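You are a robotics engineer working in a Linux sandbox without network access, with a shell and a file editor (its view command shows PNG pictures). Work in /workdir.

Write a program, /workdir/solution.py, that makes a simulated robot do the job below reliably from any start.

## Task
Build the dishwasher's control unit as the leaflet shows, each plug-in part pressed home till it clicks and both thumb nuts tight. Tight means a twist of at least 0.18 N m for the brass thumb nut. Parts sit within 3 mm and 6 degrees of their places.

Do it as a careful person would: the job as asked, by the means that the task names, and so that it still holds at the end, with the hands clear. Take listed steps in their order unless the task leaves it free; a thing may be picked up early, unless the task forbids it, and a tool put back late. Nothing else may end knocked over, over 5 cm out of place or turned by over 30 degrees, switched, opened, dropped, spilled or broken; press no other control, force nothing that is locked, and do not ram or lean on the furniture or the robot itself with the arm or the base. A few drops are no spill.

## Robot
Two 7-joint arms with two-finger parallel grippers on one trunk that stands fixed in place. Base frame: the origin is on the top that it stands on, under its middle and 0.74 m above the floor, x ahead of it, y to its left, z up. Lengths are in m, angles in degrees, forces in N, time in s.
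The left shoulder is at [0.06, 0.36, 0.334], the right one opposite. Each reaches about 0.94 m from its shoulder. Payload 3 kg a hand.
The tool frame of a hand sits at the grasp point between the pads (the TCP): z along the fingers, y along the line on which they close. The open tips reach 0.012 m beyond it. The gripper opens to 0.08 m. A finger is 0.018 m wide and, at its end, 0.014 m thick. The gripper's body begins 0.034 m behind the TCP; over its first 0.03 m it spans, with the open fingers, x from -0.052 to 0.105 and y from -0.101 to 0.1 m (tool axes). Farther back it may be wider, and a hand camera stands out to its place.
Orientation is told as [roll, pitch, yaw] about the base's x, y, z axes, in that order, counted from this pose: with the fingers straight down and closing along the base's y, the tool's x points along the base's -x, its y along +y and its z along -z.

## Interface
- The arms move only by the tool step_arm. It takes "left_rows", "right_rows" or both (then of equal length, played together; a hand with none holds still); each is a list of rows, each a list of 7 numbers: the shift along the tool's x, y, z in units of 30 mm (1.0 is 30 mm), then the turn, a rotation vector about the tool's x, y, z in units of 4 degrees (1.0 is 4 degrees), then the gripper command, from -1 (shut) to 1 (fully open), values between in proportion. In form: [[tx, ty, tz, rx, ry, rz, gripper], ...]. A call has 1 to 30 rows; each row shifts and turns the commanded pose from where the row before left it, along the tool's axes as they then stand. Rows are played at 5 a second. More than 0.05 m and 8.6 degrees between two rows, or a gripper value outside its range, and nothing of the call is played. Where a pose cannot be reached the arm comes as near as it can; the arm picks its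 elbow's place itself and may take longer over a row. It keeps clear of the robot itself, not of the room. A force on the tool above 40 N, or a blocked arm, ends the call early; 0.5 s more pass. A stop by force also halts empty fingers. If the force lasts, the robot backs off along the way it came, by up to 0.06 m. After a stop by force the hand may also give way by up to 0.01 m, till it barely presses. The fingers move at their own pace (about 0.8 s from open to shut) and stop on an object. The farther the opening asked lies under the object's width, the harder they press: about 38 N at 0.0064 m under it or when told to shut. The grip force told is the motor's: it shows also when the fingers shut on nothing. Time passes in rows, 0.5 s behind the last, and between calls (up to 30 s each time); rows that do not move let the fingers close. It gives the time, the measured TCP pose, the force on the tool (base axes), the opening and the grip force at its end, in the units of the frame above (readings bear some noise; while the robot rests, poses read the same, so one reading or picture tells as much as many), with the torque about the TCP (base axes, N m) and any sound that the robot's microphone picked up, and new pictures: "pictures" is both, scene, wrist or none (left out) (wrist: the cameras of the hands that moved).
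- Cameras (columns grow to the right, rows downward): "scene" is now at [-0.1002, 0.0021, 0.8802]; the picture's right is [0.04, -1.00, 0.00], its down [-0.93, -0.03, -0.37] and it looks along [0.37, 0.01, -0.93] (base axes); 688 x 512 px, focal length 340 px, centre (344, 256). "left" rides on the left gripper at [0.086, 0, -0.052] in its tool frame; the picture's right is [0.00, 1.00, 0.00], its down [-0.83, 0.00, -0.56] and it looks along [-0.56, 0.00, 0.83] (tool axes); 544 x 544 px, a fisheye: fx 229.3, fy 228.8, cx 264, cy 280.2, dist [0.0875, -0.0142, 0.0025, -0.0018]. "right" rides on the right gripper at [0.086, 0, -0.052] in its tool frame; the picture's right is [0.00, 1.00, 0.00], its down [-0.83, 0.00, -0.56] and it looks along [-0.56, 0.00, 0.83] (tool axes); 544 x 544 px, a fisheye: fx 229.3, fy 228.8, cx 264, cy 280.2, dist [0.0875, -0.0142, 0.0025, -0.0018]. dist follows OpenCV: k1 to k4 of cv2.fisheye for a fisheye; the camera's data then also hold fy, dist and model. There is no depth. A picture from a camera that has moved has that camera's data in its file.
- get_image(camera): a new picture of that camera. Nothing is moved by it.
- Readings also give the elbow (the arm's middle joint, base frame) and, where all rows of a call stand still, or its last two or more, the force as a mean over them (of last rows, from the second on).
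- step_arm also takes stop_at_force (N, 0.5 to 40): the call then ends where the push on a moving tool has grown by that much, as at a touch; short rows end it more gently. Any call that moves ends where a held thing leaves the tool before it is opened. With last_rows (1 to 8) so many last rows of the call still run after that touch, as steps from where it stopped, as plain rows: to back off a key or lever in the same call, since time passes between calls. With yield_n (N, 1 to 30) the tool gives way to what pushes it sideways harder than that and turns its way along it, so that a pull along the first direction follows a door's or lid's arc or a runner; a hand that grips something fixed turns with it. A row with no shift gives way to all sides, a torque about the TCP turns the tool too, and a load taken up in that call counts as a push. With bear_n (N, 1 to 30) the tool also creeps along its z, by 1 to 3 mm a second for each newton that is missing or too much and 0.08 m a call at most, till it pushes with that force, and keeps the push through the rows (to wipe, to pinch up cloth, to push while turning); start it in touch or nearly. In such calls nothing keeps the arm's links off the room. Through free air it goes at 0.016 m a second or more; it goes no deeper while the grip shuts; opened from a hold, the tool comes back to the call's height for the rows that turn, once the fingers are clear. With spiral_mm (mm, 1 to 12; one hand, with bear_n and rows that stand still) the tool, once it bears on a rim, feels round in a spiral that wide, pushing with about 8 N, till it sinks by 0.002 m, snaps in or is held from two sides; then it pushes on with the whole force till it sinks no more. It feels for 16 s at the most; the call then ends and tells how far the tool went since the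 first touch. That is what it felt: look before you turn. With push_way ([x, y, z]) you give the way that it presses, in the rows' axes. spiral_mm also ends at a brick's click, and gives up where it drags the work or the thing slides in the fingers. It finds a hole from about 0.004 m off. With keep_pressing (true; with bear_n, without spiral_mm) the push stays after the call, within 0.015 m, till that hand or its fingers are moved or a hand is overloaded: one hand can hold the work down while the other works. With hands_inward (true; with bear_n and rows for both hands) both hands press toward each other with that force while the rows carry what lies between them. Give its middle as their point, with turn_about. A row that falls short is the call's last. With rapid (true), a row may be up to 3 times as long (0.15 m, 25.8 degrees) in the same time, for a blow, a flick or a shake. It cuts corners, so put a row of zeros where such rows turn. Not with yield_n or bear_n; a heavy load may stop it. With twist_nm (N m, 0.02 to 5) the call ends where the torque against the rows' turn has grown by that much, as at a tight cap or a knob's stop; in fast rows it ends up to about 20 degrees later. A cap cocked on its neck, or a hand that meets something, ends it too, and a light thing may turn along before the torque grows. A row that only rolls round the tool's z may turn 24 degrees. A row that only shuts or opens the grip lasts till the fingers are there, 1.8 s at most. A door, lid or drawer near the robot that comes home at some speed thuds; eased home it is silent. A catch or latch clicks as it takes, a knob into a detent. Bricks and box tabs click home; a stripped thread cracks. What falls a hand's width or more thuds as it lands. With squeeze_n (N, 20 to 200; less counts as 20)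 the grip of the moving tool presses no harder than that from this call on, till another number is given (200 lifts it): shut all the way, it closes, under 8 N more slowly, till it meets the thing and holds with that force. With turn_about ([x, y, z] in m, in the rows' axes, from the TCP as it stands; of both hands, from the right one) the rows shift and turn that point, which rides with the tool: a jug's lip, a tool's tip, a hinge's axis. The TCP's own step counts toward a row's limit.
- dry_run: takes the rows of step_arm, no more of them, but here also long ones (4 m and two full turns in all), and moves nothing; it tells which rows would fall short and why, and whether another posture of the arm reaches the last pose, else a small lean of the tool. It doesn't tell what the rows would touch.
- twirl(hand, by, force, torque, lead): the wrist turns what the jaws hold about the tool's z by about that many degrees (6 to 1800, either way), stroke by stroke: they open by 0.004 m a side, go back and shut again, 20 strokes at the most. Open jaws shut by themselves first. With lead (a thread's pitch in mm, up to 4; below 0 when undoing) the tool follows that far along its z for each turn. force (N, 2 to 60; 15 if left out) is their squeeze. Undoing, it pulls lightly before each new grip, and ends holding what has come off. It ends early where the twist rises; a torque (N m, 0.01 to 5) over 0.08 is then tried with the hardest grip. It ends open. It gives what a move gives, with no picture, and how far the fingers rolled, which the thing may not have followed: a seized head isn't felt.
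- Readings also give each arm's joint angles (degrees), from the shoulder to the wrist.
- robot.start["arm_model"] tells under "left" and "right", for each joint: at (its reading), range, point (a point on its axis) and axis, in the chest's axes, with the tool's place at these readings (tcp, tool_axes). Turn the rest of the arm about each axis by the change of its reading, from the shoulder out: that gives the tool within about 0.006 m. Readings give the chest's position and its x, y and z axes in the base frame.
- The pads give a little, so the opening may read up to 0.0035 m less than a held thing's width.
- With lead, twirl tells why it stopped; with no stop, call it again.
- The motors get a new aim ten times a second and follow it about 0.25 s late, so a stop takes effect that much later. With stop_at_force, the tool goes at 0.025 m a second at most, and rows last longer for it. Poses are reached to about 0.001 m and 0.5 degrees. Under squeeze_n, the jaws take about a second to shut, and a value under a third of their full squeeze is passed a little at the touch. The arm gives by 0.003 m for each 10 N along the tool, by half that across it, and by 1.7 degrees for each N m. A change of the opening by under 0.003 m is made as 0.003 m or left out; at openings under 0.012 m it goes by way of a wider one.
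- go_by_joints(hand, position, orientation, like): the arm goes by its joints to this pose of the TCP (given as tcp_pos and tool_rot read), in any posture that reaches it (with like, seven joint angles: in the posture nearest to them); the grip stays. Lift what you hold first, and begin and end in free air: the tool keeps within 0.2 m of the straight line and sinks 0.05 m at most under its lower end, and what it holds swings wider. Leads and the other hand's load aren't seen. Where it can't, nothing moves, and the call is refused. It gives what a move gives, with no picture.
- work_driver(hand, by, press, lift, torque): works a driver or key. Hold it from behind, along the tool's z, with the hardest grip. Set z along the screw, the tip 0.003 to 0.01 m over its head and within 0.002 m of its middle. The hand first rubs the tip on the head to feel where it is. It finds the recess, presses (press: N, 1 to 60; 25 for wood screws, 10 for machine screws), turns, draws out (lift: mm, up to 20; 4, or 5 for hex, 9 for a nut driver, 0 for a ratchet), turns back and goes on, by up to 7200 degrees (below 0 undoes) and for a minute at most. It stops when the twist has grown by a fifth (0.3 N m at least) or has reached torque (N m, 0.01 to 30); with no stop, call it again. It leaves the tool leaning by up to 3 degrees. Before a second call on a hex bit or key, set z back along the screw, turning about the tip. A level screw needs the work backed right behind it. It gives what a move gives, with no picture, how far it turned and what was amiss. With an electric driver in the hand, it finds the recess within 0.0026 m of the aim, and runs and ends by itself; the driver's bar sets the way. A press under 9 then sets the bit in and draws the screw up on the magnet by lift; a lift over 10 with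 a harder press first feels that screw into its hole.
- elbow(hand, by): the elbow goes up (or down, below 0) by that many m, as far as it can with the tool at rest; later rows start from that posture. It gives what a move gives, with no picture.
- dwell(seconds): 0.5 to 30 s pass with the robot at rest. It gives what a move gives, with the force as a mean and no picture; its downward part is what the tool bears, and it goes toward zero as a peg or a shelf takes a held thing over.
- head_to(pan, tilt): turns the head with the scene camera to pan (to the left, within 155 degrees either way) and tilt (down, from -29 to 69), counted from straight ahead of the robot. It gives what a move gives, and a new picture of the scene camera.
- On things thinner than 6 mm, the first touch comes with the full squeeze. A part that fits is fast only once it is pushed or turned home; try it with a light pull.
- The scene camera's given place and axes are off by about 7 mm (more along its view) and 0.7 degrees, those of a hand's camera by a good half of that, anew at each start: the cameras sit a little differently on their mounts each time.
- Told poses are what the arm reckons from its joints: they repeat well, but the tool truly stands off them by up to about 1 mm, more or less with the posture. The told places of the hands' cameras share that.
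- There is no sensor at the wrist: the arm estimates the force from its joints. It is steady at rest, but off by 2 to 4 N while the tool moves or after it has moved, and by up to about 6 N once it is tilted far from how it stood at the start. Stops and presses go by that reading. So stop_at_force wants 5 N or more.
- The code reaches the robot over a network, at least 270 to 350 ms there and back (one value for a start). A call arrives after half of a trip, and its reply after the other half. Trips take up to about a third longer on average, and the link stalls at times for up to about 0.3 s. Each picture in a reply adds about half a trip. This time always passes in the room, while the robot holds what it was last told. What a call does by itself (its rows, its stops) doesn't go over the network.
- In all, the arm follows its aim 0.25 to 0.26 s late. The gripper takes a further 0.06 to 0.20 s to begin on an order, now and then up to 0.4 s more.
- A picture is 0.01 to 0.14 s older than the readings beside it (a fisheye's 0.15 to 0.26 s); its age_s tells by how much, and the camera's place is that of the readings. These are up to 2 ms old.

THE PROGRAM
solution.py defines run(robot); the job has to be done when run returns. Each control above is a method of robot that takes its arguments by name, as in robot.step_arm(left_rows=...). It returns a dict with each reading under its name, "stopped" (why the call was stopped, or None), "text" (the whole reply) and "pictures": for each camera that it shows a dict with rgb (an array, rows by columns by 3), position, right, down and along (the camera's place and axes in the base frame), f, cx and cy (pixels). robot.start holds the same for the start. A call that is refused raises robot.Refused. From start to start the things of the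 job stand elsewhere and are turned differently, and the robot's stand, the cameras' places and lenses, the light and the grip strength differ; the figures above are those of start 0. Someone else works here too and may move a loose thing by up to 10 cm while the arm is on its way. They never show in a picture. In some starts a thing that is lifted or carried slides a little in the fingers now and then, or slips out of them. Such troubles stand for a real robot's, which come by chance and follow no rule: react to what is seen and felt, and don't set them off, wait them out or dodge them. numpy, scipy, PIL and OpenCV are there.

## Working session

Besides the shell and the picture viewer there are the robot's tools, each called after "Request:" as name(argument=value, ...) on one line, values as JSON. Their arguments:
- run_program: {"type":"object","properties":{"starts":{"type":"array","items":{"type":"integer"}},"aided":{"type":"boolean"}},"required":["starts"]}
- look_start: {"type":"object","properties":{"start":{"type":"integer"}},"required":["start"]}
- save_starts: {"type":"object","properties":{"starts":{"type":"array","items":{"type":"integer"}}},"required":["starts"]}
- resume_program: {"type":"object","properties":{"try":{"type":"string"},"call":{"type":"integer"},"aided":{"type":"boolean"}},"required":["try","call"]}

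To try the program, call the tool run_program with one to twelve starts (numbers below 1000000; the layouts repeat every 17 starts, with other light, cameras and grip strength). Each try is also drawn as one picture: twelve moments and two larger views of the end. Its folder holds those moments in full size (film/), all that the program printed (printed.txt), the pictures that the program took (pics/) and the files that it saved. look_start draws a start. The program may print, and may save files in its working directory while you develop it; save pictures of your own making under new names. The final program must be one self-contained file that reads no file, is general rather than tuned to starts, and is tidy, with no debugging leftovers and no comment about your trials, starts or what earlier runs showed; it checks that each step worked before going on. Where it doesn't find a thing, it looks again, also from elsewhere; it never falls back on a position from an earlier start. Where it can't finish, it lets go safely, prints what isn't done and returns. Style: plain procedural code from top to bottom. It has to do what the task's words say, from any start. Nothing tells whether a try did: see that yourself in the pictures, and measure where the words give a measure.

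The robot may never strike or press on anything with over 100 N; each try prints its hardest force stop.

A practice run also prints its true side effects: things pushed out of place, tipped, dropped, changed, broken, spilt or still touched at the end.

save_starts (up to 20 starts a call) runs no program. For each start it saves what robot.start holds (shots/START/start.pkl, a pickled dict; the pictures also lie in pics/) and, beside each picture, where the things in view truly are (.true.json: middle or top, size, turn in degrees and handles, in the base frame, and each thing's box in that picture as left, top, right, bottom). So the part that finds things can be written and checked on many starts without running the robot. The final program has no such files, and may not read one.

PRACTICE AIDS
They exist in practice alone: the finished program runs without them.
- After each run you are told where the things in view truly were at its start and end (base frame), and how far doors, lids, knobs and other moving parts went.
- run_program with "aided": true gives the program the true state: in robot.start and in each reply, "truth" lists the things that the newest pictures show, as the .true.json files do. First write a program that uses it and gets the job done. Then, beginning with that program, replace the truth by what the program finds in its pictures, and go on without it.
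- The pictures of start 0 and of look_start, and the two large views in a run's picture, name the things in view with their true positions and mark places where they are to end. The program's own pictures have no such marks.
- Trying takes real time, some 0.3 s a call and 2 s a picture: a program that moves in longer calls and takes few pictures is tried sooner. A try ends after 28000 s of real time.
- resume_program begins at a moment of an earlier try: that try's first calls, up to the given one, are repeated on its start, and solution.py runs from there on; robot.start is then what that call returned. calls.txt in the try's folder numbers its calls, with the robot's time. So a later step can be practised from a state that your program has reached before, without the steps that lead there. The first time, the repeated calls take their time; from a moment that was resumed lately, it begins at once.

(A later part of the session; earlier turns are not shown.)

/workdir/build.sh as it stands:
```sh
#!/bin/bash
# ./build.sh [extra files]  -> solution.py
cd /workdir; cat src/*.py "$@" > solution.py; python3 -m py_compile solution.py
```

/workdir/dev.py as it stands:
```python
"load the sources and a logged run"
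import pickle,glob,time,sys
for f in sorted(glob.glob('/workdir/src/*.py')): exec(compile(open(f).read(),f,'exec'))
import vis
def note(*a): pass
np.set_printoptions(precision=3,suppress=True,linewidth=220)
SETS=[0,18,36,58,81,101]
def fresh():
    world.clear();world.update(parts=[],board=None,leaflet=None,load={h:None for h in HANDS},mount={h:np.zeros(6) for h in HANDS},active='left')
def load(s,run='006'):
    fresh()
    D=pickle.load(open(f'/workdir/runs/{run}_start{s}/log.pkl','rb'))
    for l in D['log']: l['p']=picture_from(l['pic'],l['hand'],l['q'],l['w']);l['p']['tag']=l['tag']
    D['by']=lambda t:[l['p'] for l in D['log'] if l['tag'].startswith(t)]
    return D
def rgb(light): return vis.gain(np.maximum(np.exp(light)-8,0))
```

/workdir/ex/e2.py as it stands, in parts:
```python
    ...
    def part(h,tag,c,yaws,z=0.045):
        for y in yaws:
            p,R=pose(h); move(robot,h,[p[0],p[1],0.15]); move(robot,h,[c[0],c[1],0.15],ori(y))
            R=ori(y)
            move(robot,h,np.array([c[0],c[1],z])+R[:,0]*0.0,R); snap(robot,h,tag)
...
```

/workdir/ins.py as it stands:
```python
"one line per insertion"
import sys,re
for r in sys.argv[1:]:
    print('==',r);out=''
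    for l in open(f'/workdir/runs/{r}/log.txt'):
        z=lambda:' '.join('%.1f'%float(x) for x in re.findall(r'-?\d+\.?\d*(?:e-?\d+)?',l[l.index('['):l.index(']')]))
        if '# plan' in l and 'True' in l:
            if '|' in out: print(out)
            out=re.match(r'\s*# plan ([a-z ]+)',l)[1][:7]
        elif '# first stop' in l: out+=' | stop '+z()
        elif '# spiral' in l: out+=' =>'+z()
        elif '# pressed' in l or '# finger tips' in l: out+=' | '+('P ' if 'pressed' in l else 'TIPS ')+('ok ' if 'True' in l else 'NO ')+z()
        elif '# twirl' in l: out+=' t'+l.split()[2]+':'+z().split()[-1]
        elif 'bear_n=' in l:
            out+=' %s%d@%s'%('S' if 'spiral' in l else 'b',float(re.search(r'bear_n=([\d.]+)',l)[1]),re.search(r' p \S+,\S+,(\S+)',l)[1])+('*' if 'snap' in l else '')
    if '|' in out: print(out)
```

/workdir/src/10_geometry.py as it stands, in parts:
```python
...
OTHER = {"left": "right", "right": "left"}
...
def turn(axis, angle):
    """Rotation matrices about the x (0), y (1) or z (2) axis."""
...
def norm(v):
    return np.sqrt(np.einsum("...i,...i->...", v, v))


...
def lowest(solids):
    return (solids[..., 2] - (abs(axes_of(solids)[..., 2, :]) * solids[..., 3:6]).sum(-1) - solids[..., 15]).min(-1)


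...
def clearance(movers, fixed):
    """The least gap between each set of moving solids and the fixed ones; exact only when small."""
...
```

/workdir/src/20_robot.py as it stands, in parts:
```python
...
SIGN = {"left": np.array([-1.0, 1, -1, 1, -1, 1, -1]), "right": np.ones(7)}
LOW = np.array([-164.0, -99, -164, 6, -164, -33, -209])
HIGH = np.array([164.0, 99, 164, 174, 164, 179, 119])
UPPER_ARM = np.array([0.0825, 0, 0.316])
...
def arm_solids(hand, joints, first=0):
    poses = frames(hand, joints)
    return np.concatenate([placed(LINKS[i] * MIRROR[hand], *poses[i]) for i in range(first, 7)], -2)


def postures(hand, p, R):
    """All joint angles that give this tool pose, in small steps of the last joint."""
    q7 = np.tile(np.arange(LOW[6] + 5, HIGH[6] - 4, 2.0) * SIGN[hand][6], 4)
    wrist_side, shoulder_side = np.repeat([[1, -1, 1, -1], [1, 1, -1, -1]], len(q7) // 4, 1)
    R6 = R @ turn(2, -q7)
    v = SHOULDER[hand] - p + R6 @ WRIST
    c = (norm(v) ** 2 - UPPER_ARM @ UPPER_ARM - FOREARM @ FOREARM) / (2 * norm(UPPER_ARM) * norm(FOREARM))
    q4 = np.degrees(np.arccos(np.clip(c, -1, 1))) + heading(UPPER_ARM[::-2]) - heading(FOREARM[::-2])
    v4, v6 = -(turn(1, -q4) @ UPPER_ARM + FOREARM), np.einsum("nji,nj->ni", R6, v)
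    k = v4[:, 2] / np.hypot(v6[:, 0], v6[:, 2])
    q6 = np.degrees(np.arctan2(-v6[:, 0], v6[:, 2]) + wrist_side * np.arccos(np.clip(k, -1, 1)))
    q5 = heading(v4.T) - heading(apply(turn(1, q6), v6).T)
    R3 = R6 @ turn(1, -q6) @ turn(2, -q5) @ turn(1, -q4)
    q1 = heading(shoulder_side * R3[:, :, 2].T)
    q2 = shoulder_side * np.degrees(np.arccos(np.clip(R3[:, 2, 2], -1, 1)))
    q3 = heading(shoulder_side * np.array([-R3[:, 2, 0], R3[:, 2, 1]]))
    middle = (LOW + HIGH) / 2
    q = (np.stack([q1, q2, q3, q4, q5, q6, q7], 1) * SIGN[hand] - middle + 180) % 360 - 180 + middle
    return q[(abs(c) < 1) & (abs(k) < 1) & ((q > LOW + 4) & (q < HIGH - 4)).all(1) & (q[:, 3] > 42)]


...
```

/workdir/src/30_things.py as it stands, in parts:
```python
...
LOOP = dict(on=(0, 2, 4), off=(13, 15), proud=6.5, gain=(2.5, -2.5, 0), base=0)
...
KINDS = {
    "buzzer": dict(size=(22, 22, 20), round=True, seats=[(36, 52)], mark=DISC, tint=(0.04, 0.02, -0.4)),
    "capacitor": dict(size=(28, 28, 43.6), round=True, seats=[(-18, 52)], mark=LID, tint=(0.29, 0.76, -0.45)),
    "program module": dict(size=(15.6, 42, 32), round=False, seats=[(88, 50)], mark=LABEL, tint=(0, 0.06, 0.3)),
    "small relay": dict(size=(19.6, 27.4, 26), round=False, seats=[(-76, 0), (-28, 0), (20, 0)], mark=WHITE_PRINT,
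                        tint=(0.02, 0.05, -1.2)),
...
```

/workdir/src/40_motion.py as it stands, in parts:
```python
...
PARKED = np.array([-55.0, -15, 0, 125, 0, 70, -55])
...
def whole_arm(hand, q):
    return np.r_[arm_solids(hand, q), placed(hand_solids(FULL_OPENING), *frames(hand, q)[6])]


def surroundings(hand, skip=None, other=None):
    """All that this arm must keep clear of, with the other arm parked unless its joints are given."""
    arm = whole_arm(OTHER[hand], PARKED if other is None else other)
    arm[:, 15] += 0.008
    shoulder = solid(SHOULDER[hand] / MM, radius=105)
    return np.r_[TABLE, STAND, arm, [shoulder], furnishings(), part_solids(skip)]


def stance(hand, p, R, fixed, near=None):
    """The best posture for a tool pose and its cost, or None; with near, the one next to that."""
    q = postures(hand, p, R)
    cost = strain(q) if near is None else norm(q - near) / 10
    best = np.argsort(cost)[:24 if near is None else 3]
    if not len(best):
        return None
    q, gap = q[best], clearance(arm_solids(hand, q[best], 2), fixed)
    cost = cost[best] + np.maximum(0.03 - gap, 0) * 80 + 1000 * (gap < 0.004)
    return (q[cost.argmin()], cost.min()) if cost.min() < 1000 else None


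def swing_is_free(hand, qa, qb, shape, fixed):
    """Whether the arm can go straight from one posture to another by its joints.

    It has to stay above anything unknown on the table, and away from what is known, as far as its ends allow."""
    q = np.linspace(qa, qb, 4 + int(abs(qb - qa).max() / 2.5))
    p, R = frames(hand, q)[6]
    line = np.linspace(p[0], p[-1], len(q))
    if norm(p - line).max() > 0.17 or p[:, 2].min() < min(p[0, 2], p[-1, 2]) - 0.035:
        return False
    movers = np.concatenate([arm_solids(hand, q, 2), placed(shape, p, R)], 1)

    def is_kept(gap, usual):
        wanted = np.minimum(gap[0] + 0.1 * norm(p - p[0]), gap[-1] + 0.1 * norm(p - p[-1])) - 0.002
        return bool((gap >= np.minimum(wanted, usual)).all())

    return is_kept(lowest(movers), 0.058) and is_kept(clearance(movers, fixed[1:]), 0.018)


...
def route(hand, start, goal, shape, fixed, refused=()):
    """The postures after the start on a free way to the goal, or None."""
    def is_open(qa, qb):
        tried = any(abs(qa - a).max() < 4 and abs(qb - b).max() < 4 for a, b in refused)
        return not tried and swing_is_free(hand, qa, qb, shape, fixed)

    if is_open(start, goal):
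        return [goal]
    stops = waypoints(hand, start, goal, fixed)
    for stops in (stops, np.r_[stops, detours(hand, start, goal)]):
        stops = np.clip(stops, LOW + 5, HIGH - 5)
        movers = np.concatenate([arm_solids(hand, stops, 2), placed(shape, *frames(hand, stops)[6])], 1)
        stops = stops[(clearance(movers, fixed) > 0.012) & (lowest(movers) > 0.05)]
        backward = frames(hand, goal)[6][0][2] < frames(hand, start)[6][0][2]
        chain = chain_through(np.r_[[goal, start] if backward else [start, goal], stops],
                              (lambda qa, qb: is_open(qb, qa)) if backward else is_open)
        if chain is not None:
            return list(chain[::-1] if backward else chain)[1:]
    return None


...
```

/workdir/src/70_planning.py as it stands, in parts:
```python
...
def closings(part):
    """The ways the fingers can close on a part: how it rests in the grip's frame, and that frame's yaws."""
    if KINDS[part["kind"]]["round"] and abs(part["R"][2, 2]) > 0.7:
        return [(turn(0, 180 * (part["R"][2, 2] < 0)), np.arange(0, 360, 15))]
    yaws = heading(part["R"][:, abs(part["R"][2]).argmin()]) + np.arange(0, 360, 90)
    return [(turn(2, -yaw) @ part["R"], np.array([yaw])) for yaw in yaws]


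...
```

```bash
cd /workdir && python3 - <<'E'
def sub(f,a,b,n=1):
    s=open('src/'+f).read();assert s.count(a)>=1,(f,a);open('src/'+f,'w').write(s.replace(a,b) if n==0 else s.replace(a,b,n))
sub('20_robot.py','''LOW = np.array([-164.0, -99, -164, 6, -164, -33, -209])
HIGH = np.array([164.0, 99, 164, 174, 164, 179, 119])''','''LOW = np.array([-164.0, -90, -164, 6, -164, -25, -209])
HIGH = np.array([164.0, 90, 164, 173, 164, 141, 119])''')
sub('20_robot.py','''def postures(hand, p, R):''','''def folding(hand, joints):
    """The gap between the arm's wrist and its own shoulder."""
    balls = arm_solids(hand, joints)
    wrist, shoulder = balls[..., 9:, None, :], balls[..., None, :5, :]
    return (norm(wrist[..., :3] - shoulder[..., :3]) - wrist[..., 15] - shoulder[..., 15]).min((-2, -1))


def postures(hand, p, R):''')
sub('40_motion.py','''    arm = whole_arm(OTHER[hand], PARKED if other is None else other)
    arm[:, 15] += 0.008
''','''    arm = whole_arm(OTHER[hand], PARKED if other is None else other)
    arm[:, 15] += 0.028
''')
sub('40_motion.py','''    q, gap = q[best], clearance(arm_solids(hand, q[best], 2), fixed)
''','''    q = q[best]
    gap = np.minimum(clearance(arm_solids(hand, q, 2), fixed), folding(hand, q) - 0.018)
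''')
sub('40_motion.py','''    return is_kept(lowest(movers), 0.058) and is_kept(clearance(movers, fixed[1:]), 0.018)''',
'''    return (is_kept(lowest(movers), 0.058) and is_kept(folding(hand, q), 0.018)
            and is_kept(clearance(movers, fixed[1:]), 0.018))''')
sub('40_motion.py','''        stops = stops[(clearance(movers, fixed) > 0.012) & (lowest(movers) > 0.05)]''',
'''        stops = stops[(clearance(movers, fixed) > 0.012) & (lowest(movers) > 0.05) & (folding(hand, stops) > 0.03)]''')
sub('70_planning.py','''    return [(turn(2, -yaw) @ part["R"], np.array([yaw])) for yaw in yaws]''',
'''    ways = [(turn(2, -yaw) @ part["R"], np.array([yaw])) for yaw in yaws]
    return [way for way in ways if KINDS[part["kind"]]["mark"] is not LOOP or abs(way[0][1, 2]) < 0.7]''')
E
(python3 t5.py 0 2 3 4 6 8 10 12 14 > /tmp/a.txt 2>&1 &  python3 t5.py 1 5 7 9 11 13 15 16 > /tmp/b.txt 2>&1; wait); sort -n /tmp/a.txt /tmp/b.txt
```

```text
Still running in the background as job /tmp/bash_jobs.1000/7a869512a5c4 (pid 5013).
```

```bash
cat /tmp/bash_jobs.1000/7a869512a5c4/stdout /tmp/bash_jobs.1000/7a869512a5c4/stderr
```

```text
0 64 s buz:lF1.8 | cap:rT1.5 lF0.7 | pro:lT3.6 rF2.0 | sma:lT5.7 rF5.4 | sma:rT4.9 rF3.7 | sma:lT3.2 lF2.5 | hea:rF3.3 | yel:lM5.8 lT3.0 rF1.1 | red:rM1.1 rT5.6!a rF1.0 | blu:lT3.5 lF2.1 | whi:lM0.7 lT3.0 rF1.5 | spa:lM3.9 rF1.6 | spa:lF0.8 | gua:rF0.6 | thu:lM0.7 rF1.2
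1 104 s buz:rF2.0 | pro:lM1.6 rT4.7 rF0.7!a!b | sma:lT9.0 lF4.1 | sma:rM9.4!a!b rT6.2!a!b lF3.8 | sma:lM1.4 lM1.2 lT7.1 lF0.6 | hea:rM2.2 rF3.3 | yel:rT4.2 rF0.6 | red:lM3.8 lM2.0 rT7.1 rF0.6 | blu:lT4.6 lF2.3 | whi:lM2.4 rT4.9 lF1.8 | spa:rF2.1 | spa:rF0.5 | gua:rF0.2 | thu:lF1.0 | thu:rF0.9
2 120 s buz:lM0.5 rF2.7 | cap:rT1.4 rF0.6 | pro:rM0.7 rT3.8 lF1.1 | sma:rM1.6 rM3.0 rT4.0 rF5.1 | sma:lT3.9 rF4.6 | sma:rM4.3 rT2.9 lF3.2 | hea:rF3.7 | yel:rT3.2 lF1.2 | red:lT4.5 lF3.0 | blu:lM1.1 lT3.8 lF1.3 | whi:lM4.3 lT3.0 lF1.4 | spa:FAIL | spa:lF0.2 | gua:rF0.8 | thu:rF1.3
3 124 s buz:rF1.9 | cap:rT1.4 lF1.0 | pro:lM5.2 rM3.8 rT3.2 lF1.2 | sma:rM1.3 lT9.6 rF5.6 | sma:rM2.3 lT10.0 lF4.5 | sma:lT3.1 rF2.5 | hea:rF4.7 | yel:lM1.4 lT4.1 lF2.5 | red:rT5.3 rF1.1 | blu:lT5.0 lF2.6 | whi:lM0.7 rT3.7 lF1.8 | spa:rF0.7 | spa:rM2.1 lF0.6 | gua:rF0.6 | thu:rM4.2 rF1.0
4 74 s buz:lF1.8 | cap:lM3.3 rT2.6 lF0.7 | pro:rM4.3 rT2.9 lF0.9 | sma:rM2.2 lT2.9 rF6.4 | sma:rT3.1 rF4.1 | sma:lT2.2 rF2.6 | hea:lM0.9 rF2.9 | yel:rT4.1 rF1.1 | red:lT5.4 rF1.0 | blu:lM1.0 lT3.3 lF1.7 | whi:FAIL | spa:lM3.1 rF0.8 | spa:rF0.4 | gua:rF0.3 | thu:rF1.0
5 102 s buz:lF1.8 | cap:lM1.7 lT1.6 lF0.3 | pro:lT4.5 lF1.4 | sma:rT4.2 rF4.6 | sma:rM1.5 lT3.1 rF4.3 | sma:rM0.7 lT5.6 rF1.2 | hea:lF4.6 | yel:lM4.9 lT3.6 rF1.1 | red:rM0.9 rT6.3!a rF1.0 | blu:rM0.5 lT4.4 lF1.6 | whi:lM3.2 lT3.5 lF2.7 | spa:rM2.2!a rF0.7 | gua:rF0.3 | thu:lM0.6 rF1.1 | thu:lF1.1
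6 295 s buz:rF2.1 | cap:FAIL | pro:lT2.8!b rF0.8 | sma:rM1.4 lT3.3 rF6.9 | sma:lM0.5 lT2.5 lF4.0 | sma:lT3.7 rF1.6 | hea:rM3.3 rF3.1 | yel:lM0.8 lT4.1 rF1.0 | red:rT3.4 rF1.0 | blu:lT4.3 rF1.7 | whi:lT4.5 rF1.7 | spa:rM6.2 rF1.7 | spa:lM2.2 lF1.0 | gua:rF0.8 | thu:lM0.6 rF1.6
7 75 s buz:lF1.8 | cap:lT1.7 lF0.9 | pro:rM2.5 rT3.8 lF0.8 | sma:lT6.6 rF5.4 | sma:rM0.6 rT2.8 rF5.1 | sma:lT3.6 lF3.0 | hea:lF2.9 | yel:rT3.5 rF2.7 | red:rM1.0 rT3.1 rF1.0 | blu:rT4.6 lF1.9 | whi:lM14.3 rT4.7 lF3.2 | spa:rF0.9 | spa:rM0.7 lF1.3 | gua:rF0.7 | thu:rF0.8
8 52 s buz:lM4.4 lF3.5 | cap:lM2.2 rT3.7 lF0.7 | pro:lT6.4 rF0.9 | sma:rT2.1 lF5.5 | sma:rM3.6 rT2.2 rF3.8 | sma:rT2.0 rF0.6 | hea:rF5.0 | yel:rM0.6 rT3.2 rF0.7 | red:lM3.1 rT4.7 rF0.6 | blu:lM1.1 rT4.8 lF1.8 | whi:lT3.5 lF1.6 | spa:rF1.0 | spa:lF0.6 | gua:lF0.2 | thu:lF1.1
9 54 s buz:lF1.8 | cap:lT2.1 lF0.3 | pro:lT2.3 lF0.4 | sma:lT2.7 lF4.9 | sma:rM2.1 lT2.3 rF4.3 | sma:lT4.1 rF1.0 | hea:lM3.2 rF2.9 | red:rT3.2 rF1.1 | blu:FAIL | whi:rT3.7 lF2.9 | spa:rM3.2 rF1.1 | spa:rF0.4 | gua:rF0.2 | thu:rF0.7
10 33 s buz:rF1.9 | cap:rM0.2 lT2.4 rF0.5 | pro:lT4.2 lF0.6 | sma:lM2.8 lT1.9 lF5.0 | hea:rF2.8 | yel:rM2.1 lT4.4 lF0.9 | red:lT3.4 rF1.3 | whi:lT3.8 lF2.3 | spa:rM2.4 rF0.4 | spa:rF1.8 | gua:rF0.2 | thu:rF0.7
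11 92 s buz:lF2.2 | cap:lT2.4 lF0.5 | pro:lM0.5 rT3.1 lF0.8 | sma:rM0.7 lT6.0 rF5.4 | sma:lM0.9 lT2.7 lF5.6 | sma:lT1.8 lF0.5 | hea:lF3.2 | yel:rT8.4 lF3.2 | red:lM4.2 lT4.3 rF4.7 | blu:rT3.6 lF1.9 | whi:rT3.2 lF2.2 | spa:rF0.7 | spa:rM0.8 lF1.0 | gua:lF0.4 | thu:rF1.8
12 39 s buz:lF2.8 | cap:lM0.6 rT3.4 rF0.7 | pro:rM2.6 rT3.8 rF0.5 | sma:lT4.4 rF6.0 | sma:lT2.0 lF4.3 | sma:rM3.0 lT6.1 rF2.2 | hea:lF3.1 | yel:rT3.4 rF0.8 | red:lM3.6 lT4.6 rF2.0 | blu:rT3.1 lF1.9 | whi:rT3.5 lF1.9 | spa:rF0.7 | spa:lF0.6 | gua:lF0.3 | thu:lF2.3
13 98 s cap:rT1.7 rF0.8 | pro:rM1.2 rM1.1 rT3.0 lF1.5 | sma:rT5.0 rF5.2 | sma:rM1.5 rT4.7 rF3.6 | sma:rM6.1 rT3.1 rF0.8 | hea:lF4.6 | yel:lM1.2 lT5.3!a rF1.2 | red:rT3.2 rF1.0 | blu:lM1.7 rT3.2 lF1.8 | whi:lM1.9 rT3.2 lF1.9 | spa:rF0.7 | spa:rM2.4 lF1.2 | gua:lF0.3 | thu:lM4.0 lF1.7 | thu:rM4.6 lF1.1
14 55 s buz:rM1.7 lF3.1 | cap:rT2.0 lF1.6 | pro:rM5.0 lT4.8 rF1.9 | sma:rM1.9 rT6.4 lF5.2 | sma:rM1.6 rT5.4 rF3.8 | sma:lM1.0 lT2.2 lF0.5 | hea:lF4.3 | yel:lM1.3 lT5.8!a lF0.7 | red:lM0.9 rT3.2 lF1.3 | blu:lM1.0 lT6.9 lF1.5 | whi:lM3.0 lT5.9!a lF1.4 | spa:rF0.6 | spa:rM0.3 lF0.9 | gua:lF0.3 | thu:rF0.9
15 64 s buz:lM1.7 lF2.6 | cap:lT2.2 lF0.5 | pro:lT2.1 lF0.4 | sma:lT1.9 lF5.2 | sma:lM0.7 lT1.9 rF3.9 | sma:rT2.0 rF1.7 | hea:rF4.2 | yel:lT3.5 rF1.2 | red:rT3.5 lF2.5 | blu:rT4.4 lF1.8 | whi:lM0.6 lT4.1 lF1.9 | spa:rM1.5 rF0.4 | spa:lM1.3 lF0.8 | gua:lF0.2 | thu:lM1.8 rF1.3
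16 77 s buz:rM0.7 lF2.2 | cap:rT1.3 lF0.8 | pro:rM3.8 rT2.3 lF2.5 | sma:rM7.2!a rT1.9 rF3.8 | sma:rM3.0!a rT2.1 rF3.8 | sma:rT4.6 lF0.9 | hea:FAIL | yel:rM4.3 lT4.6 rF0.8 | red:rT3.0 lF1.9 | blu:rM1.6 rT3.0 rF1.5 | whi:lM3.5 rT3.6 lF2.0 | spa:rM4.5!a lF1.0 | spa:rM2.3!a rF1.2 | gua:lF1.2 | thu:lF0.7
```

```bash
cd /workdir && ./build.sh ex/devlog.py && echo '{"count":0}' > cfg.json
```

```text
(no output)
```

Request:
run_program(starts=[2,4,5,6,8,10], aided=true)

```text
start 2: the program ran to its end; ended at 137 s after 61 calls; force stops 0; side effects: none; picture: runs/012_start2/film.png
truly, at the start (base frame, m): control board chassis middle [0.233, 0.064, 0.042], turned -2.0 degrees; spacer post middle [0.4, 0.219, 0.026], turned 42.0 degrees; spacer post middle [0.453, 0.295, 0.026], turned 5.0 degrees; splash guard middle [0.449, -0.013, 0.012], turned -96.0 degrees; small relay middle [0.228, 0.256, 0.01], turned -88.0 degrees; small relay middle [0.334, 0.496, 0.01], turned 115.0 degrees; small relay middle [0.023, 0.183, 0.01], turned 97.0 degrees; heater relay middle [0.295, 0.312, 0.016], turned 28.0 degrees; red fuse plug middle [0.344, -0.08, 0.007], turned 128.0 degrees; yellow fuse plug middle [0.408, -0.205, 0.007], turned 174.0 degrees; white jumper middle [0.172, -0.234, 0.008], turned -74.0 degrees; blue jumper middle [0.287, -0.085, 0.008], turned 143.0 degrees; program module middle [0.379, 0.308, 0.008], turned -156.0 degrees; capacitor can middle [0.299, -0.234, 0.014], turned 125.0 degrees; round buzzer middle [0.311, -0.292, 0.01], turned -21.0 degrees; brass thumb nut middle [0.501, -0.275, 0.007], turned 166.0 degrees
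truly, at the end (base frame, m): control board chassis middle [0.233, 0.064, 0.042], turned -2.0 degrees; spacer post middle [0.4, 0.219, 0.026], turned 42.0 degrees; spacer post middle [0.453, 0.295, 0.026], turned 5.0 degrees; splash guard middle [0.449, -0.013, 0.012], turned -96.0 degrees; small relay middle [0.228, 0.256, 0.01], turned -88.0 degrees; small relay middle [0.334, 0.496, 0.01], turned 115.0 degrees; small relay middle [0.023, 0.183, 0.01], turned 97.0 degrees; heater relay middle [0.295, 0.312, 0.016], turned 28.0 degrees; red fuse plug middle [0.344, -0.08, 0.007], turned 128.0 degrees; yellow fuse plug middle [0.408, -0.205, 0.007], turned 174.0 degrees; white jumper middle [0.172, -0.234, 0.008], turned -74.0 degrees; blue jumper middle [0.287, -0.085, 0.008], turned 143.0 degrees; program module middle [0.379, 0.308, 0.008], turned -156.0 degrees; capacitor can middle [0.299, -0.234, 0.014], turned 125.0 degrees; round buzzer middle [0.311, -0.292, 0.01], turned -21.0 degrees; brass thumb nut middle [0.501, -0.275, 0.007], turned 166.0 degrees
Not done: buzzer, capacitor, program module, small relay, small relay, small relay, heater relay, yellow fuse, red fuse, blue jumper, white jumper, spacer, spacer, guard, thumb nut, thumb nut
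t 136.4 cpu 34

start 4: the program ran to its end; ended at 140 s after 62 calls; force stops 0; side effects: none; picture: runs/012_start4/film.png
truly, at the start (base frame, m): control board chassis middle [0.305, 0.08, 0.042], turned -90.0 degrees; spacer post middle [0.223, 0.498, 0.026], turned -111.0 degrees; spacer post middle [0.162, 0.15, 0.026], turned 37.0 degrees; splash guard middle [0.452, 0.056, 0.012], turned -90.0 degrees; small relay middle [0.303, 0.321, 0.01], turned 7.0 degrees; small relay middle [0.403, 0.392, 0.01], turned 90.0 degrees; small relay middle [0.325, 0.413, 0.01], turned -134.0 degrees; heater relay middle [0.463, 0.262, 0.016], turned 80.0 degrees; red fuse plug middle [0.181, -0.091, 0.007], turned 47.0 degrees; yellow fuse plug middle [0.373, -0.184, 0.007], turned 83.0 degrees; white jumper middle [0.147, -0.227, 0.008], turned -49.0 degrees; blue jumper middle [0.232, -0.143, 0.008], turned 4.0 degrees; program module middle [0.193, 0.271, 0.008], turned 147.0 degrees; capacitor can middle [0.123, -0.002, 0.014], turned -6.0 degrees; round buzzer middle [0.323, -0.207, 0.01], turned 46.0 degrees; brass thumb nut middle [0.131, 0.088, 0.007], turned 128.0 degrees
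truly, at the end (base frame, m): control board chassis middle [0.305, 0.08, 0.042], turned -90.0 degrees; spacer post middle [0.223, 0.498, 0.026], turned -111.0 degrees; spacer post middle [0.162, 0.15, 0.026], turned 37.0 degrees; splash guard middle [0.452, 0.056, 0.012], turned -90.0 degrees; small relay middle [0.303, 0.321, 0.01], turned 7.0 degrees; small relay middle [0.403, 0.392, 0.01], turned 90.0 degrees; small relay middle [0.325, 0.413, 0.01], turned -134.0 degrees; heater relay middle [0.463, 0.262, 0.016], turned 80.0 degrees; red fuse plug middle [0.181, -0.091, 0.007], turned 47.0 degrees; yellow fuse plug middle [0.373, -0.184, 0.007], turned 83.0 degrees; white jumper middle [0.147, -0.227, 0.008], turned -49.0 degrees; blue jumper middle [0.232, -0.143, 0.008], turned 4.0 degrees; program module middle [0.193, 0.271, 0.008], turned 147.0 degrees; capacitor can middle [0.123, -0.002, 0.014], turned -6.0 degrees; round buzzer middle [0.323, -0.207, 0.01], turned 46.0 degrees; brass thumb nut middle [0.131, 0.088, 0.007], turned 128.0 degrees
Not done: buzzer, capacitor, program module, small relay, small relay, small relay, heater relay, yellow fuse, red fuse, blue jumper, white jumper, spacer, spacer, guard, thumb nut, thumb nut
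t 139.7 cpu 35

start 5: the program ran to its end; ended at 139 s after 61 calls; force stops 0; side effects: none; picture: runs/012_start5/film.png
truly, at the start (base frame, m): control board chassis middle [0.305, 0.08, 0.042], turned -90.0 degrees; spacer post middle [0.084, 0.217, 0.026], turned 12.0 degrees; splash guard middle [0.465, 0.08, 0.012], turned -89.0 degrees; small relay middle [0.351, 0.307, 0.01], turned 151.0 degrees; small relay middle [0.287, 0.308, 0.01], turned -45.0 degrees; small relay middle [0.156, 0.162, 0.01], turned -81.0 degrees; heater relay middle [0.454, 0.386, 0.016], turned 146.0 degrees; red fuse plug middle [0.124, 0.1, 0.007], turned -77.0 degrees; yellow fuse plug middle [0.054, -0.219, 0.007], turned 106.0 degrees; white jumper middle [0.254, -0.341, 0.008], turned -174.0 degrees; blue jumper middle [0.404, -0.1, 0.008], turned 134.0 degrees; program module middle [0.388, 0.396, 0.008], turned -44.0 degrees; capacitor can middle [0.235, -0.235, 0.014], turned -2.0 degrees; round buzzer middle [0.149, -0.058, 0.01], turned -101.0 degrees; brass thumb nut middle [0.306, -0.237, 0.007], turned -128.0 degrees; brass thumb nut middle [0.371, -0.297, 0.007], turned -149.0 degrees
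truly, at the end (base frame, m): control board chassis middle [0.305, 0.08, 0.042], turned -90.0 degrees; spacer post middle [0.18, 0.45, 0.026], turned -13.0 degrees; spacer post middle [0.084, 0.217, 0.026], turned 12.0 degrees; splash guard middle [0.465, 0.08, 0.012], turned -89.0 degrees; small relay middle [0.351, 0.307, 0.01], turned 151.0 degrees; small relay middle [0.287, 0.308, 0.01], turned -45.0 degrees; small relay middle [0.156, 0.162, 0.01], turned -81.0 degrees; heater relay middle [0.454, 0.386, 0.016], turned 146.0 degrees; red fuse plug middle [0.124, 0.1, 0.007], turned -77.0 degrees; yellow fuse plug middle [0.054, -0.219, 0.007], turned 106.0 degrees; white jumper middle [0.254, -0.341, 0.008], turned -174.0 degrees; blue jumper middle [0.404, -0.1, 0.008], turned 134.0 degrees; program module middle [0.388, 0.396, 0.008], turned -44.0 degrees; capacitor can middle [0.235, -0.235, 0.014], turned -2.0 degrees; round buzzer middle [0.149, -0.058, 0.01], turned -101.0 degrees; brass thumb nut middle [0.306, -0.237, 0.007], turned -128.0 degrees
Not done: buzzer, capacitor, program module, small relay, small relay, small relay, heater relay, yellow fuse, red fuse, blue jumper, white jumper, spacer, spacer, guard, thumb nut, thumb nut
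t 138.6 cpu 34

start 6: the program ran to its end; ended at 135 s after 61 calls; force stops 0; side effects: none; picture: runs/012_start6/film.png
truly, at the start (base frame, m): control board chassis middle [0.241, 0.156, 0.042], turned 2.0 degrees; spacer post middle [0.171, 0.354, 0.026], turned -166.0 degrees; spacer post middle [0.358, 0.398, 0.026], turned 82.0 degrees; splash guard middle [0.465, 0.0, 0.012], turned -91.0 degrees; small relay middle [0.461, 0.188, 0.01], turned 92.0 degrees; small relay middle [0.433, 0.306, 0.01], turned -120.0 degrees; small relay middle [0.37, 0.505, 0.01], turned -29.0 degrees; heater relay middle [0.296, 0.394, 0.016], turned -92.0 degrees; red fuse plug middle [0.32, -0.35, 0.007], turned 179.0 degrees; yellow fuse plug middle [0.223, -0.168, 0.007], turned -14.0 degrees; white jumper middle [0.252, -0.28, 0.008], turned 109.0 degrees; blue jumper middle [0.194, -0.067, 0.008], turned -42.0 degrees; program module middle [0.501, 0.362, 0.008], turned 94.0 degrees; capacitor can middle [0.17, -0.274, 0.014], turned -59.0 degrees; round buzzer middle [0.316, -0.001, 0.01], turned 51.0 degrees; brass thumb nut middle [0.296, -0.123, 0.007], turned 134.0 degrees
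truly, at the end (base frame, m): control board chassis middle [0.241, 0.156, 0.042], turned 2.0 degrees; spacer post middle [0.171, 0.354, 0.026], turned -166.0 degrees; spacer post middle [0.358, 0.398, 0.026], turned 82.0 degrees; splash guard middle [0.465, 0.0, 0.012], turned -91.0 degrees; small relay middle [0.461, 0.188, 0.01], turned 92.0 degrees; small relay middle [0.433, 0.306, 0.01], turned -120.0 degrees; small relay middle [0.37, 0.505, 0.01], turned -29.0 degrees; heater relay middle [0.296, 0.394, 0.016], turned -92.0 degrees; red fuse plug middle [0.32, -0.35, 0.007], turned 179.0 degrees; yellow fuse plug middle [0.223, -0.168, 0.007], turned -14.0 degrees; white jumper middle [0.252, -0.28, 0.008], turned 109.0 degrees; blue jumper middle [0.194, -0.067, 0.008], turned -42.0 degrees; program module middle [0.501, 0.362, 0.008], turned 94.0 degrees; capacitor can middle [0.17, -0.274, 0.014], turned -59.0 degrees; round buzzer middle [0.316, -0.001, 0.01], turned 51.0 degrees; brass thumb nut middle [0.296, -0.123, 0.007], turned 134.0 degrees
Not done: buzzer, capacitor, program module, small relay, small relay, small relay, heater relay, yellow fuse, red fuse, blue jumper, white jumper, spacer, spacer, guard, thumb nut, thumb nut
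t 134.4 cpu 35

start 8: the program ran to its end; ended at 127 s after 61 calls; force stops 0; side effects: none; picture: runs/012_start8/film.png
truly, at the start (base frame, m): control board chassis middle [0.308, -0.044, 0.042], turned -88.0 degrees; spacer post middle [0.125, 0.097, 0.026], turned -134.0 degrees; spacer post middle [0.473, 0.219, 0.026], turned 120.0 degrees; splash guard middle [0.465, -0.02, 0.012], turned -89.0 degrees; small relay middle [0.42, 0.325, 0.01], turned 79.0 degrees; small relay middle [0.264, 0.363, 0.01], turned 48.0 degrees; small relay middle [0.242, 0.251, 0.01], turned 168.0 degrees; heater relay middle [0.222, 0.138, 0.016], turned 68.0 degrees; red fuse plug middle [0.19, -0.247, 0.007], turned 90.0 degrees; yellow fuse plug middle [0.435, -0.341, 0.007], turned -20.0 degrees; white jumper middle [0.374, -0.29, 0.008], turned 25.0 degrees; blue jumper middle [0.172, -0.119, 0.008], turned 157.0 degrees; program module middle [0.325, 0.214, 0.008], turned -53.0 degrees; capacitor can middle [0.081, -0.218, 0.014], turned 78.0 degrees; round buzzer middle [0.166, -0.33, 0.01], turned 161.0 degrees; brass thumb nut middle [0.316, -0.275, 0.007], turned 57.0 degrees
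truly, at the end (base frame, m): control board chassis middle [0.308, -0.044, 0.042], turned -88.0 degrees; spacer post middle [0.125, 0.097, 0.026], turned -134.0 degrees; spacer post middle [0.473, 0.219, 0.026], turned 120.0 degrees; splash guard middle [0.465, -0.02, 0.012], turned -89.0 degrees; small relay middle [0.42, 0.325, 0.01], turned 79.0 degrees; small relay middle [0.264, 0.363, 0.01], turned 48.0 degrees; small relay middle [0.242, 0.251, 0.01], turned 168.0 degrees; heater relay middle [0.222, 0.138, 0.016], turned 68.0 degrees; red fuse plug middle [0.19, -0.247, 0.007], turned 90.0 degrees; yellow fuse plug middle [0.435, -0.341, 0.007], turned -20.0 degrees; white jumper middle [0.374, -0.29, 0.008], turned 25.0 degrees; blue jumper middle [0.172, -0.119, 0.008], turned 157.0 degrees; program module middle [0.325, 0.214, 0.008], turned -53.0 degrees; capacitor can middle [0.081, -0.218, 0.014], turned 78.0 degrees; round buzzer middle [0.166, -0.33, 0.01], turned 161.0 degrees; brass thumb nut middle [0.316, -0.275, 0.007], turned 57.0 degrees
Not done: buzzer, capacitor, program module, small relay, small relay, small relay, heater relay, yellow fuse, red fuse, blue jumper, white jumper, spacer, spacer, guard, thumb nut, thumb nut
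t 126.7 cpu 34

start 10: the program ran to its end; ended at 136 s after 61 calls; force stops 0; side effects: none; picture: runs/012_start10/film.png
truly, at the start (base frame, m): control board chassis middle [0.3, 0.003, 0.042], turned -85.0 degrees; spacer post middle [0.312, 0.387, 0.026], turned 44.0 degrees; spacer post middle [0.303, 0.279, 0.026], turned 176.0 degrees; splash guard middle [0.456, -0.018, 0.012], turned -90.0 degrees; small relay middle [0.36, 0.384, 0.01], turned 11.0 degrees; heater relay middle [0.32, 0.214, 0.016], turned 97.0 degrees; red fuse plug middle [0.304, -0.217, 0.007], turned 129.0 degrees; yellow fuse plug middle [0.352, -0.495, 0.007], turned -41.0 degrees; white jumper middle [0.244, -0.404, 0.008], turned 64.0 degrees; program module middle [0.467, 0.255, 0.008], turned -40.0 degrees; capacitor can middle [0.403, -0.207, 0.014], turned 13.0 degrees; round buzzer middle [0.465, -0.245, 0.01], turned 17.0 degrees; brass thumb nut middle [0.498, -0.347, 0.007], turned 119.0 degrees; control unit leaflet middle [0.614, -0.02, 0.133], turned -90.0 degrees
truly, at the end (base frame, m): control board chassis middle [0.3, 0.003, 0.042], turned -85.0 degrees; spacer post middle [0.312, 0.387, 0.026], turned 44.0 degrees; spacer post middle [0.303, 0.279, 0.026], turned 176.0 degrees; splash guard middle [0.456, -0.018, 0.012], turned -90.0 degrees; small relay middle [0.138, 0.096, 0.01], turned -170.0 degrees; small relay middle [0.36, 0.384, 0.01], turned 11.0 degrees; small relay middle [0.122, 0.027, 0.01], turned 85.0 degrees; heater relay middle [0.32, 0.214, 0.016], turned 97.0 degrees; red fuse plug middle [0.304, -0.217, 0.007], turned 129.0 degrees; yellow fuse plug middle [0.352, -0.495, 0.007], turned -41.0 degrees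; white jumper middle [0.244, -0.404, 0.008], turned 64.0 degrees; blue jumper middle [0.13, -0.08, 0.008], turned -53.0 degrees; program module middle [0.467, 0.255, 0.008], turned -40.0 degrees; capacitor can middle [0.403, -0.207, 0.014], turned 13.0 degrees; round buzzer middle [0.465, -0.245, 0.01], turned 17.0 degrees; brass thumb nut middle [0.498, -0.347, 0.007], turned 119.0 degrees
Not done: buzzer, capacitor, program module, small relay, small relay, small relay, heater relay, yellow fuse, red fuse, blue jumper, white jumper, spacer, spacer, guard, thumb nut, thumb nut
t 135.4 cpu 35
```

Request:
run_program(starts=[11,13,14,15,16], aided=true)

```text
start 11: the program ran to its end; ended at 139 s after 61 calls; force stops 0; side effects: none; picture: runs/013_start11/film.png
truly, at the start (base frame, m): control board chassis middle [0.185, -0.04, 0.042], turned -81.0 degrees; spacer post middle [0.366, 0.134, 0.026], turned -151.0 degrees; spacer post middle [0.309, 0.301, 0.026], turned -152.0 degrees; splash guard middle [0.465, -0.02, 0.012], turned -89.0 degrees; small relay middle [0.271, 0.228, 0.01], turned -74.0 degrees; small relay middle [0.424, 0.172, 0.01], turned -28.0 degrees; small relay middle [0.458, 0.308, 0.01], turned -122.0 degrees; heater relay middle [0.331, 0.071, 0.016], turned 101.0 degrees; red fuse plug middle [0.139, -0.239, 0.007], turned -164.0 degrees; yellow fuse plug middle [0.286, -0.403, 0.007], turned 42.0 degrees; white jumper middle [0.321, -0.349, 0.008], turned -1.0 degrees; blue jumper middle [0.338, -0.132, 0.008], turned 25.0 degrees; program module middle [0.477, 0.207, 0.008], turned 175.0 degrees; capacitor can middle [0.41, -0.283, 0.014], turned 9.0 degrees; round buzzer middle [0.28, -0.294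, 0.01], turned 127.0 degrees; brass thumb nut middle [0.4, -0.384, 0.007], turned -146.0 degrees
truly, at the end (base frame, m): control board chassis middle [0.185, -0.04, 0.042], turned -81.0 degrees; spacer post middle [0.366, 0.134, 0.026], turned -151.0 degrees; spacer post middle [0.309, 0.301, 0.026], turned -152.0 degrees; splash guard middle [0.465, -0.02, 0.012], turned -89.0 degrees; small relay middle [0.271, 0.228, 0.01], turned -74.0 degrees; small relay middle [0.424, 0.172, 0.01], turned -28.0 degrees; small relay middle [0.458, 0.308, 0.01], turned -122.0 degrees; heater relay middle [0.331, 0.071, 0.016], turned 101.0 degrees; red fuse plug middle [0.139, -0.239, 0.007], turned -164.0 degrees; yellow fuse plug middle [0.286, -0.403, 0.007], turned 42.0 degrees; white jumper middle [0.321, -0.349, 0.008], turned -1.0 degrees; blue jumper middle [0.338, -0.132, 0.008], turned 25.0 degrees; program module middle [0.477, 0.207, 0.008], turned 175.0 degrees; capacitor can middle [0.41, -0.283, 0.014], turned 9.0 degrees; round buzzer middle [0.28, -0.294, 0.01], turned 127.0 degrees; brass thumb nut middle [0.4, -0.384, 0.007], turned -146.0 degrees
Not done: buzzer, capacitor, program module, small relay, small relay, small relay, heater relay, yellow fuse, red fuse, blue jumper, white jumper, spacer, spacer, guard, thumb nut, thumb nut
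t 138.3 cpu 35

start 13: the program ran to its end; ended at 137 s after 61 calls; force stops 0; side effects: none; picture: runs/013_start13/film.png
truly, at the start (base frame, m): control board chassis middle [0.283, -0.045, 0.042], turned -91.0 degrees; spacer post middle [0.288, 0.18, 0.026], turned -110.0 degrees; spacer post middle [0.25, 0.345, 0.026], turned 6.0 degrees; splash guard middle [0.465, -0.02, 0.012], turned -89.0 degrees; small relay middle [0.358, 0.194, 0.01], turned 129.0 degrees; small relay middle [0.249, 0.254, 0.01], turned 166.0 degrees; small relay middle [0.046, 0.074, 0.01], turned 27.0 degrees; heater relay middle [0.342, 0.264, 0.016], turned 120.0 degrees; red fuse plug middle [0.384, -0.242, 0.007], turned 126.0 degrees; yellow fuse plug middle [0.121, -0.161, 0.007], turned -40.0 degrees; white jumper middle [0.235, -0.258, 0.008], turned 24.0 degrees; blue jumper middle [0.316, -0.234, 0.008], turned -3.0 degrees; program module middle [0.177, 0.137, 0.008], turned -71.0 degrees; capacitor can middle [0.439, -0.335, 0.014], turned 80.0 degrees; brass thumb nut middle [0.257, -0.4, 0.007], turned 67.0 degrees; brass thumb nut middle [0.224, -0.464, 0.007], turned -33.0 degrees
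truly, at the end (base frame, m): control board chassis middle [0.283, -0.045, 0.042], turned -91.0 degrees; spacer post middle [0.288, 0.18, 0.026], turned -110.0 degrees; spacer post middle [0.25, 0.345, 0.026], turned 6.0 degrees; splash guard middle [0.465, -0.02, 0.012], turned -89.0 degrees; small relay middle [0.358, 0.194, 0.01], turned 129.0 degrees; small relay middle [0.249, 0.254, 0.01], turned 166.0 degrees; small relay middle [0.046, 0.074, 0.01], turned 27.0 degrees; heater relay middle [0.342, 0.264, 0.016], turned 120.0 degrees; red fuse plug middle [0.384, -0.242, 0.007], turned 126.0 degrees; yellow fuse plug middle [0.121, -0.161, 0.007], turned -40.0 degrees; white jumper middle [0.235, -0.258, 0.008], turned 24.0 degrees; blue jumper middle [0.316, -0.234, 0.008], turned -3.0 degrees; program module middle [0.177, 0.137, 0.008], turned -71.0 degrees; capacitor can middle [0.439, -0.335, 0.014], turned 80.0 degrees; round buzzer middle [0.082, -0.254, 0.01], turned 92.0 degrees; brass thumb nut middle [0.257, -0.4, 0.007], turned 67.0 degrees
Not done: buzzer, capacitor, program module, small relay, small relay, small relay, heater relay, yellow fuse, red fuse, blue jumper, white jumper, spacer, spacer, guard, thumb nut, thumb nut
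t 136.8 cpu 35

start 14: the program ran to its end; ended at 185 s after 87 calls; force stops 0; side effects: none; picture: runs/013_start14/film.png
truly, at the start (base frame, m): control board chassis middle [0.305, -0.07, 0.042], turned -90.0 degrees; spacer post middle [0.191, 0.1, 0.026], turned -74.0 degrees; spacer post middle [0.339, 0.218, 0.026], turned 107.0 degrees; splash guard middle [0.456, -0.099, 0.012], turned -88.0 degrees; small relay middle [0.131, 0.205, 0.01], turned 87.0 degrees; small relay middle [0.123, 0.078, 0.01], turned -28.0 degrees; small relay middle [0.507, 0.253, 0.01], turned 103.0 degrees; heater relay middle [0.093, -0.065, 0.016], turned 45.0 degrees; red fuse plug middle [0.321, -0.272, 0.007], turned 10.0 degrees; yellow fuse plug middle [0.108, -0.129, 0.007], turned -94.0 degrees; white jumper middle [0.134, -0.006, 0.008], turned 120.0 degrees; blue jumper middle [0.175, -0.075, 0.008], turned -41.0 degrees; program module middle [0.247, 0.369, 0.008], turned -12.0 degrees; capacitor can middle [0.301, -0.362, 0.014], turned 100.0 degrees; round buzzer middle [0.373, -0.383, 0.01], turned 158.0 degrees; brass thumb nut middle [0.441, -0.282, 0.007], turned -91.0 degrees
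truly, at the end (base frame, m): control board chassis middle [0.305, -0.07, 0.042], turned -90.0 degrees; spacer post middle [0.191, 0.1, 0.026], turned -74.0 degrees; spacer post middle [0.339, 0.218, 0.026], turned 107.0 degrees; splash guard middle [0.456, -0.099, 0.012], turned -88.0 degrees; small relay middle [0.131, 0.205, 0.01], turned 87.0 degrees; small relay middle [0.123, 0.078, 0.01], turned -28.0 degrees; small relay middle [0.507, 0.253, 0.01], turned 103.0 degrees; heater relay middle [0.093, -0.065, 0.016], turned 45.0 degrees; red fuse plug middle [0.321, -0.272, 0.007], turned 10.0 degrees; yellow fuse plug middle [0.108, -0.129, 0.007], turned -94.0 degrees; white jumper middle [0.134, -0.006, 0.008], turned 120.0 degrees; blue jumper middle [0.175, -0.075, 0.008], turned -41.0 degrees; program module middle [0.247, 0.369, 0.008], turned -12.0 degrees; capacitor can middle [0.301, -0.362, 0.014], turned 100.0 degrees; round buzzer middle [0.373, -0.383, 0.01], turned 158.0 degrees; brass thumb nut middle [0.441, -0.282, 0.007], turned -91.0 degrees
Not done: buzzer, capacitor, program module, small relay, small relay, small relay, heater relay, yellow fuse, red fuse, blue jumper, white jumper, spacer, spacer, guard, thumb nut, thumb nut
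t 184.5 cpu 41

start 15: the program ran to its end; ended at 140 s after 61 calls; force stops 0; side effects: none; picture: runs/013_start15/film.png
truly, at the start (base frame, m): control board chassis middle [0.321, -0.001, 0.042], turned -89.0 degrees; spacer post middle [0.153, 0.199, 0.026], turned 119.0 degrees; spacer post middle [0.399, 0.403, 0.026], turned 140.0 degrees; splash guard middle [0.465, -0.02, 0.012], turned -89.0 degrees; small relay middle [0.306, 0.302, 0.01], turned -169.0 degrees; small relay middle [0.395, 0.188, 0.01], turned 70.0 degrees; small relay middle [0.273, 0.361, 0.01], turned 111.0 degrees; heater relay middle [0.176, 0.068, 0.016], turned 122.0 degrees; red fuse plug middle [0.35, -0.305, 0.007], turned -116.0 degrees; yellow fuse plug middle [0.16, -0.138, 0.007], turned 144.0 degrees; white jumper middle [0.204, -0.187, 0.008], turned -13.0 degrees; blue jumper middle [0.402, -0.239, 0.008], turned 71.0 degrees; program module middle [0.474, 0.287, 0.008], turned 179.0 degrees; capacitor can middle [0.128, -0.042, 0.014], turned -157.0 degrees; round buzzer middle [0.246, -0.332, 0.01], turned -157.0 degrees; brass thumb nut middle [0.315, -0.187, 0.007], turned -72.0 degrees
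truly, at the end (base frame, m): control board chassis middle [0.321, -0.001, 0.042], turned -89.0 degrees; spacer post middle [0.153, 0.199, 0.026], turned 119.0 degrees; spacer post middle [0.399, 0.403, 0.026], turned 140.0 degrees; splash guard middle [0.465, -0.02, 0.012], turned -89.0 degrees; small relay middle [0.306, 0.302, 0.01], turned -169.0 degrees; small relay middle [0.395, 0.188, 0.01], turned 70.0 degrees; small relay middle [0.273, 0.361, 0.01], turned 111.0 degrees; heater relay middle [0.176, 0.068, 0.016], turned 122.0 degrees; red fuse plug middle [0.35, -0.305, 0.007], turned -116.0 degrees; yellow fuse plug middle [0.16, -0.138, 0.007], turned 144.0 degrees; white jumper middle [0.204, -0.187, 0.008], turned -13.0 degrees; blue jumper middle [0.402, -0.239, 0.008], turned 71.0 degrees; program module middle [0.474, 0.287, 0.008], turned 179.0 degrees; capacitor can middle [0.128, -0.042, 0.014], turned -157.0 degrees; round buzzer middle [0.246, -0.332, 0.01], turned -157.0 degrees; brass thumb nut middle [0.315, -0.187, 0.007], turned -72.0 degrees
Not done: buzzer, capacitor, program module, small relay, small relay, small relay, heater relay, yellow fuse, red fuse, blue jumper, white jumper, spacer, spacer, guard, thumb nut, thumb nut
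t 139.3 cpu 36

start 16: the program ran to its end; ended at 136 s after 61 calls; force stops 0; side effects: none; picture: runs/013_start16/film.png
truly, at the start (base frame, m): control board chassis middle [0.223, -0.063, 0.042], turned 137.0 degrees; spacer post middle [-0.091, -0.038, 0.026], turned -43.0 degrees; spacer post middle [-0.082, 0.199, 0.026], turned -163.0 degrees; splash guard middle [0.343, 0.032, 0.012], turned -44.0 degrees; small relay middle [0.024, 0.096, 0.01], turned 20.0 degrees; small relay middle [0.001, 0.167, 0.01], turned 143.0 degrees; small relay middle [0.184, 0.186, 0.01], turned 27.0 degrees; heater relay middle [0.073, 0.047, 0.016], turned 29.0 degrees; red fuse plug middle [0.306, -0.322, 0.007], turned -140.0 degrees; yellow fuse plug middle [0.575, -0.101, 0.007], turned -92.0 degrees; white jumper middle [0.138, -0.228, 0.008], turned 33.0 degrees; blue jumper middle [0.468, -0.097, 0.008], turned 66.0 degrees; program module middle [0.068, 0.183, 0.008], turned 100.0 degrees; capacitor can middle [0.493, -0.277, 0.014], turned 121.0 degrees; round buzzer middle [0.481, -0.441, 0.01], turned -26.0 degrees; brass thumb nut middle [0.429, -0.199, 0.007], turned 12.0 degrees
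truly, at the end (base frame, m): control board chassis middle [0.223, -0.063, 0.042], turned 137.0 degrees; spacer post middle [-0.091, -0.038, 0.026], turned -43.0 degrees; spacer post middle [-0.082, 0.199, 0.026], turned -163.0 degrees; splash guard middle [0.343, 0.032, 0.012], turned -44.0 degrees; small relay middle [0.024, 0.096, 0.01], turned 20.0 degrees; small relay middle [0.001, 0.167, 0.01], turned 143.0 degrees; small relay middle [0.184, 0.186, 0.01], turned 27.0 degrees; heater relay middle [0.073, 0.047, 0.016], turned 29.0 degrees; red fuse plug middle [0.306, -0.322, 0.007], turned -140.0 degrees; yellow fuse plug middle [0.575, -0.101, 0.007], turned -92.0 degrees; white jumper middle [0.138, -0.228, 0.008], turned 33.0 degrees; blue jumper middle [0.468, -0.097, 0.008], turned 66.0 degrees; program module middle [0.068, 0.183, 0.008], turned 100.0 degrees; capacitor can middle [0.493, -0.277, 0.014], turned 121.0 degrees; round buzzer middle [0.481, -0.441, 0.01], turned -26.0 degrees; brass thumb nut middle [0.429, -0.199, 0.007], turned 12.0 degrees
Not done: buzzer, capacitor, program module, small relay, small relay, small relay, heater relay, yellow fuse, red fuse, blue jumper, white jumper, spacer, spacer, guard, thumb nut, thumb nut
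t 136.3 cpu 37
```

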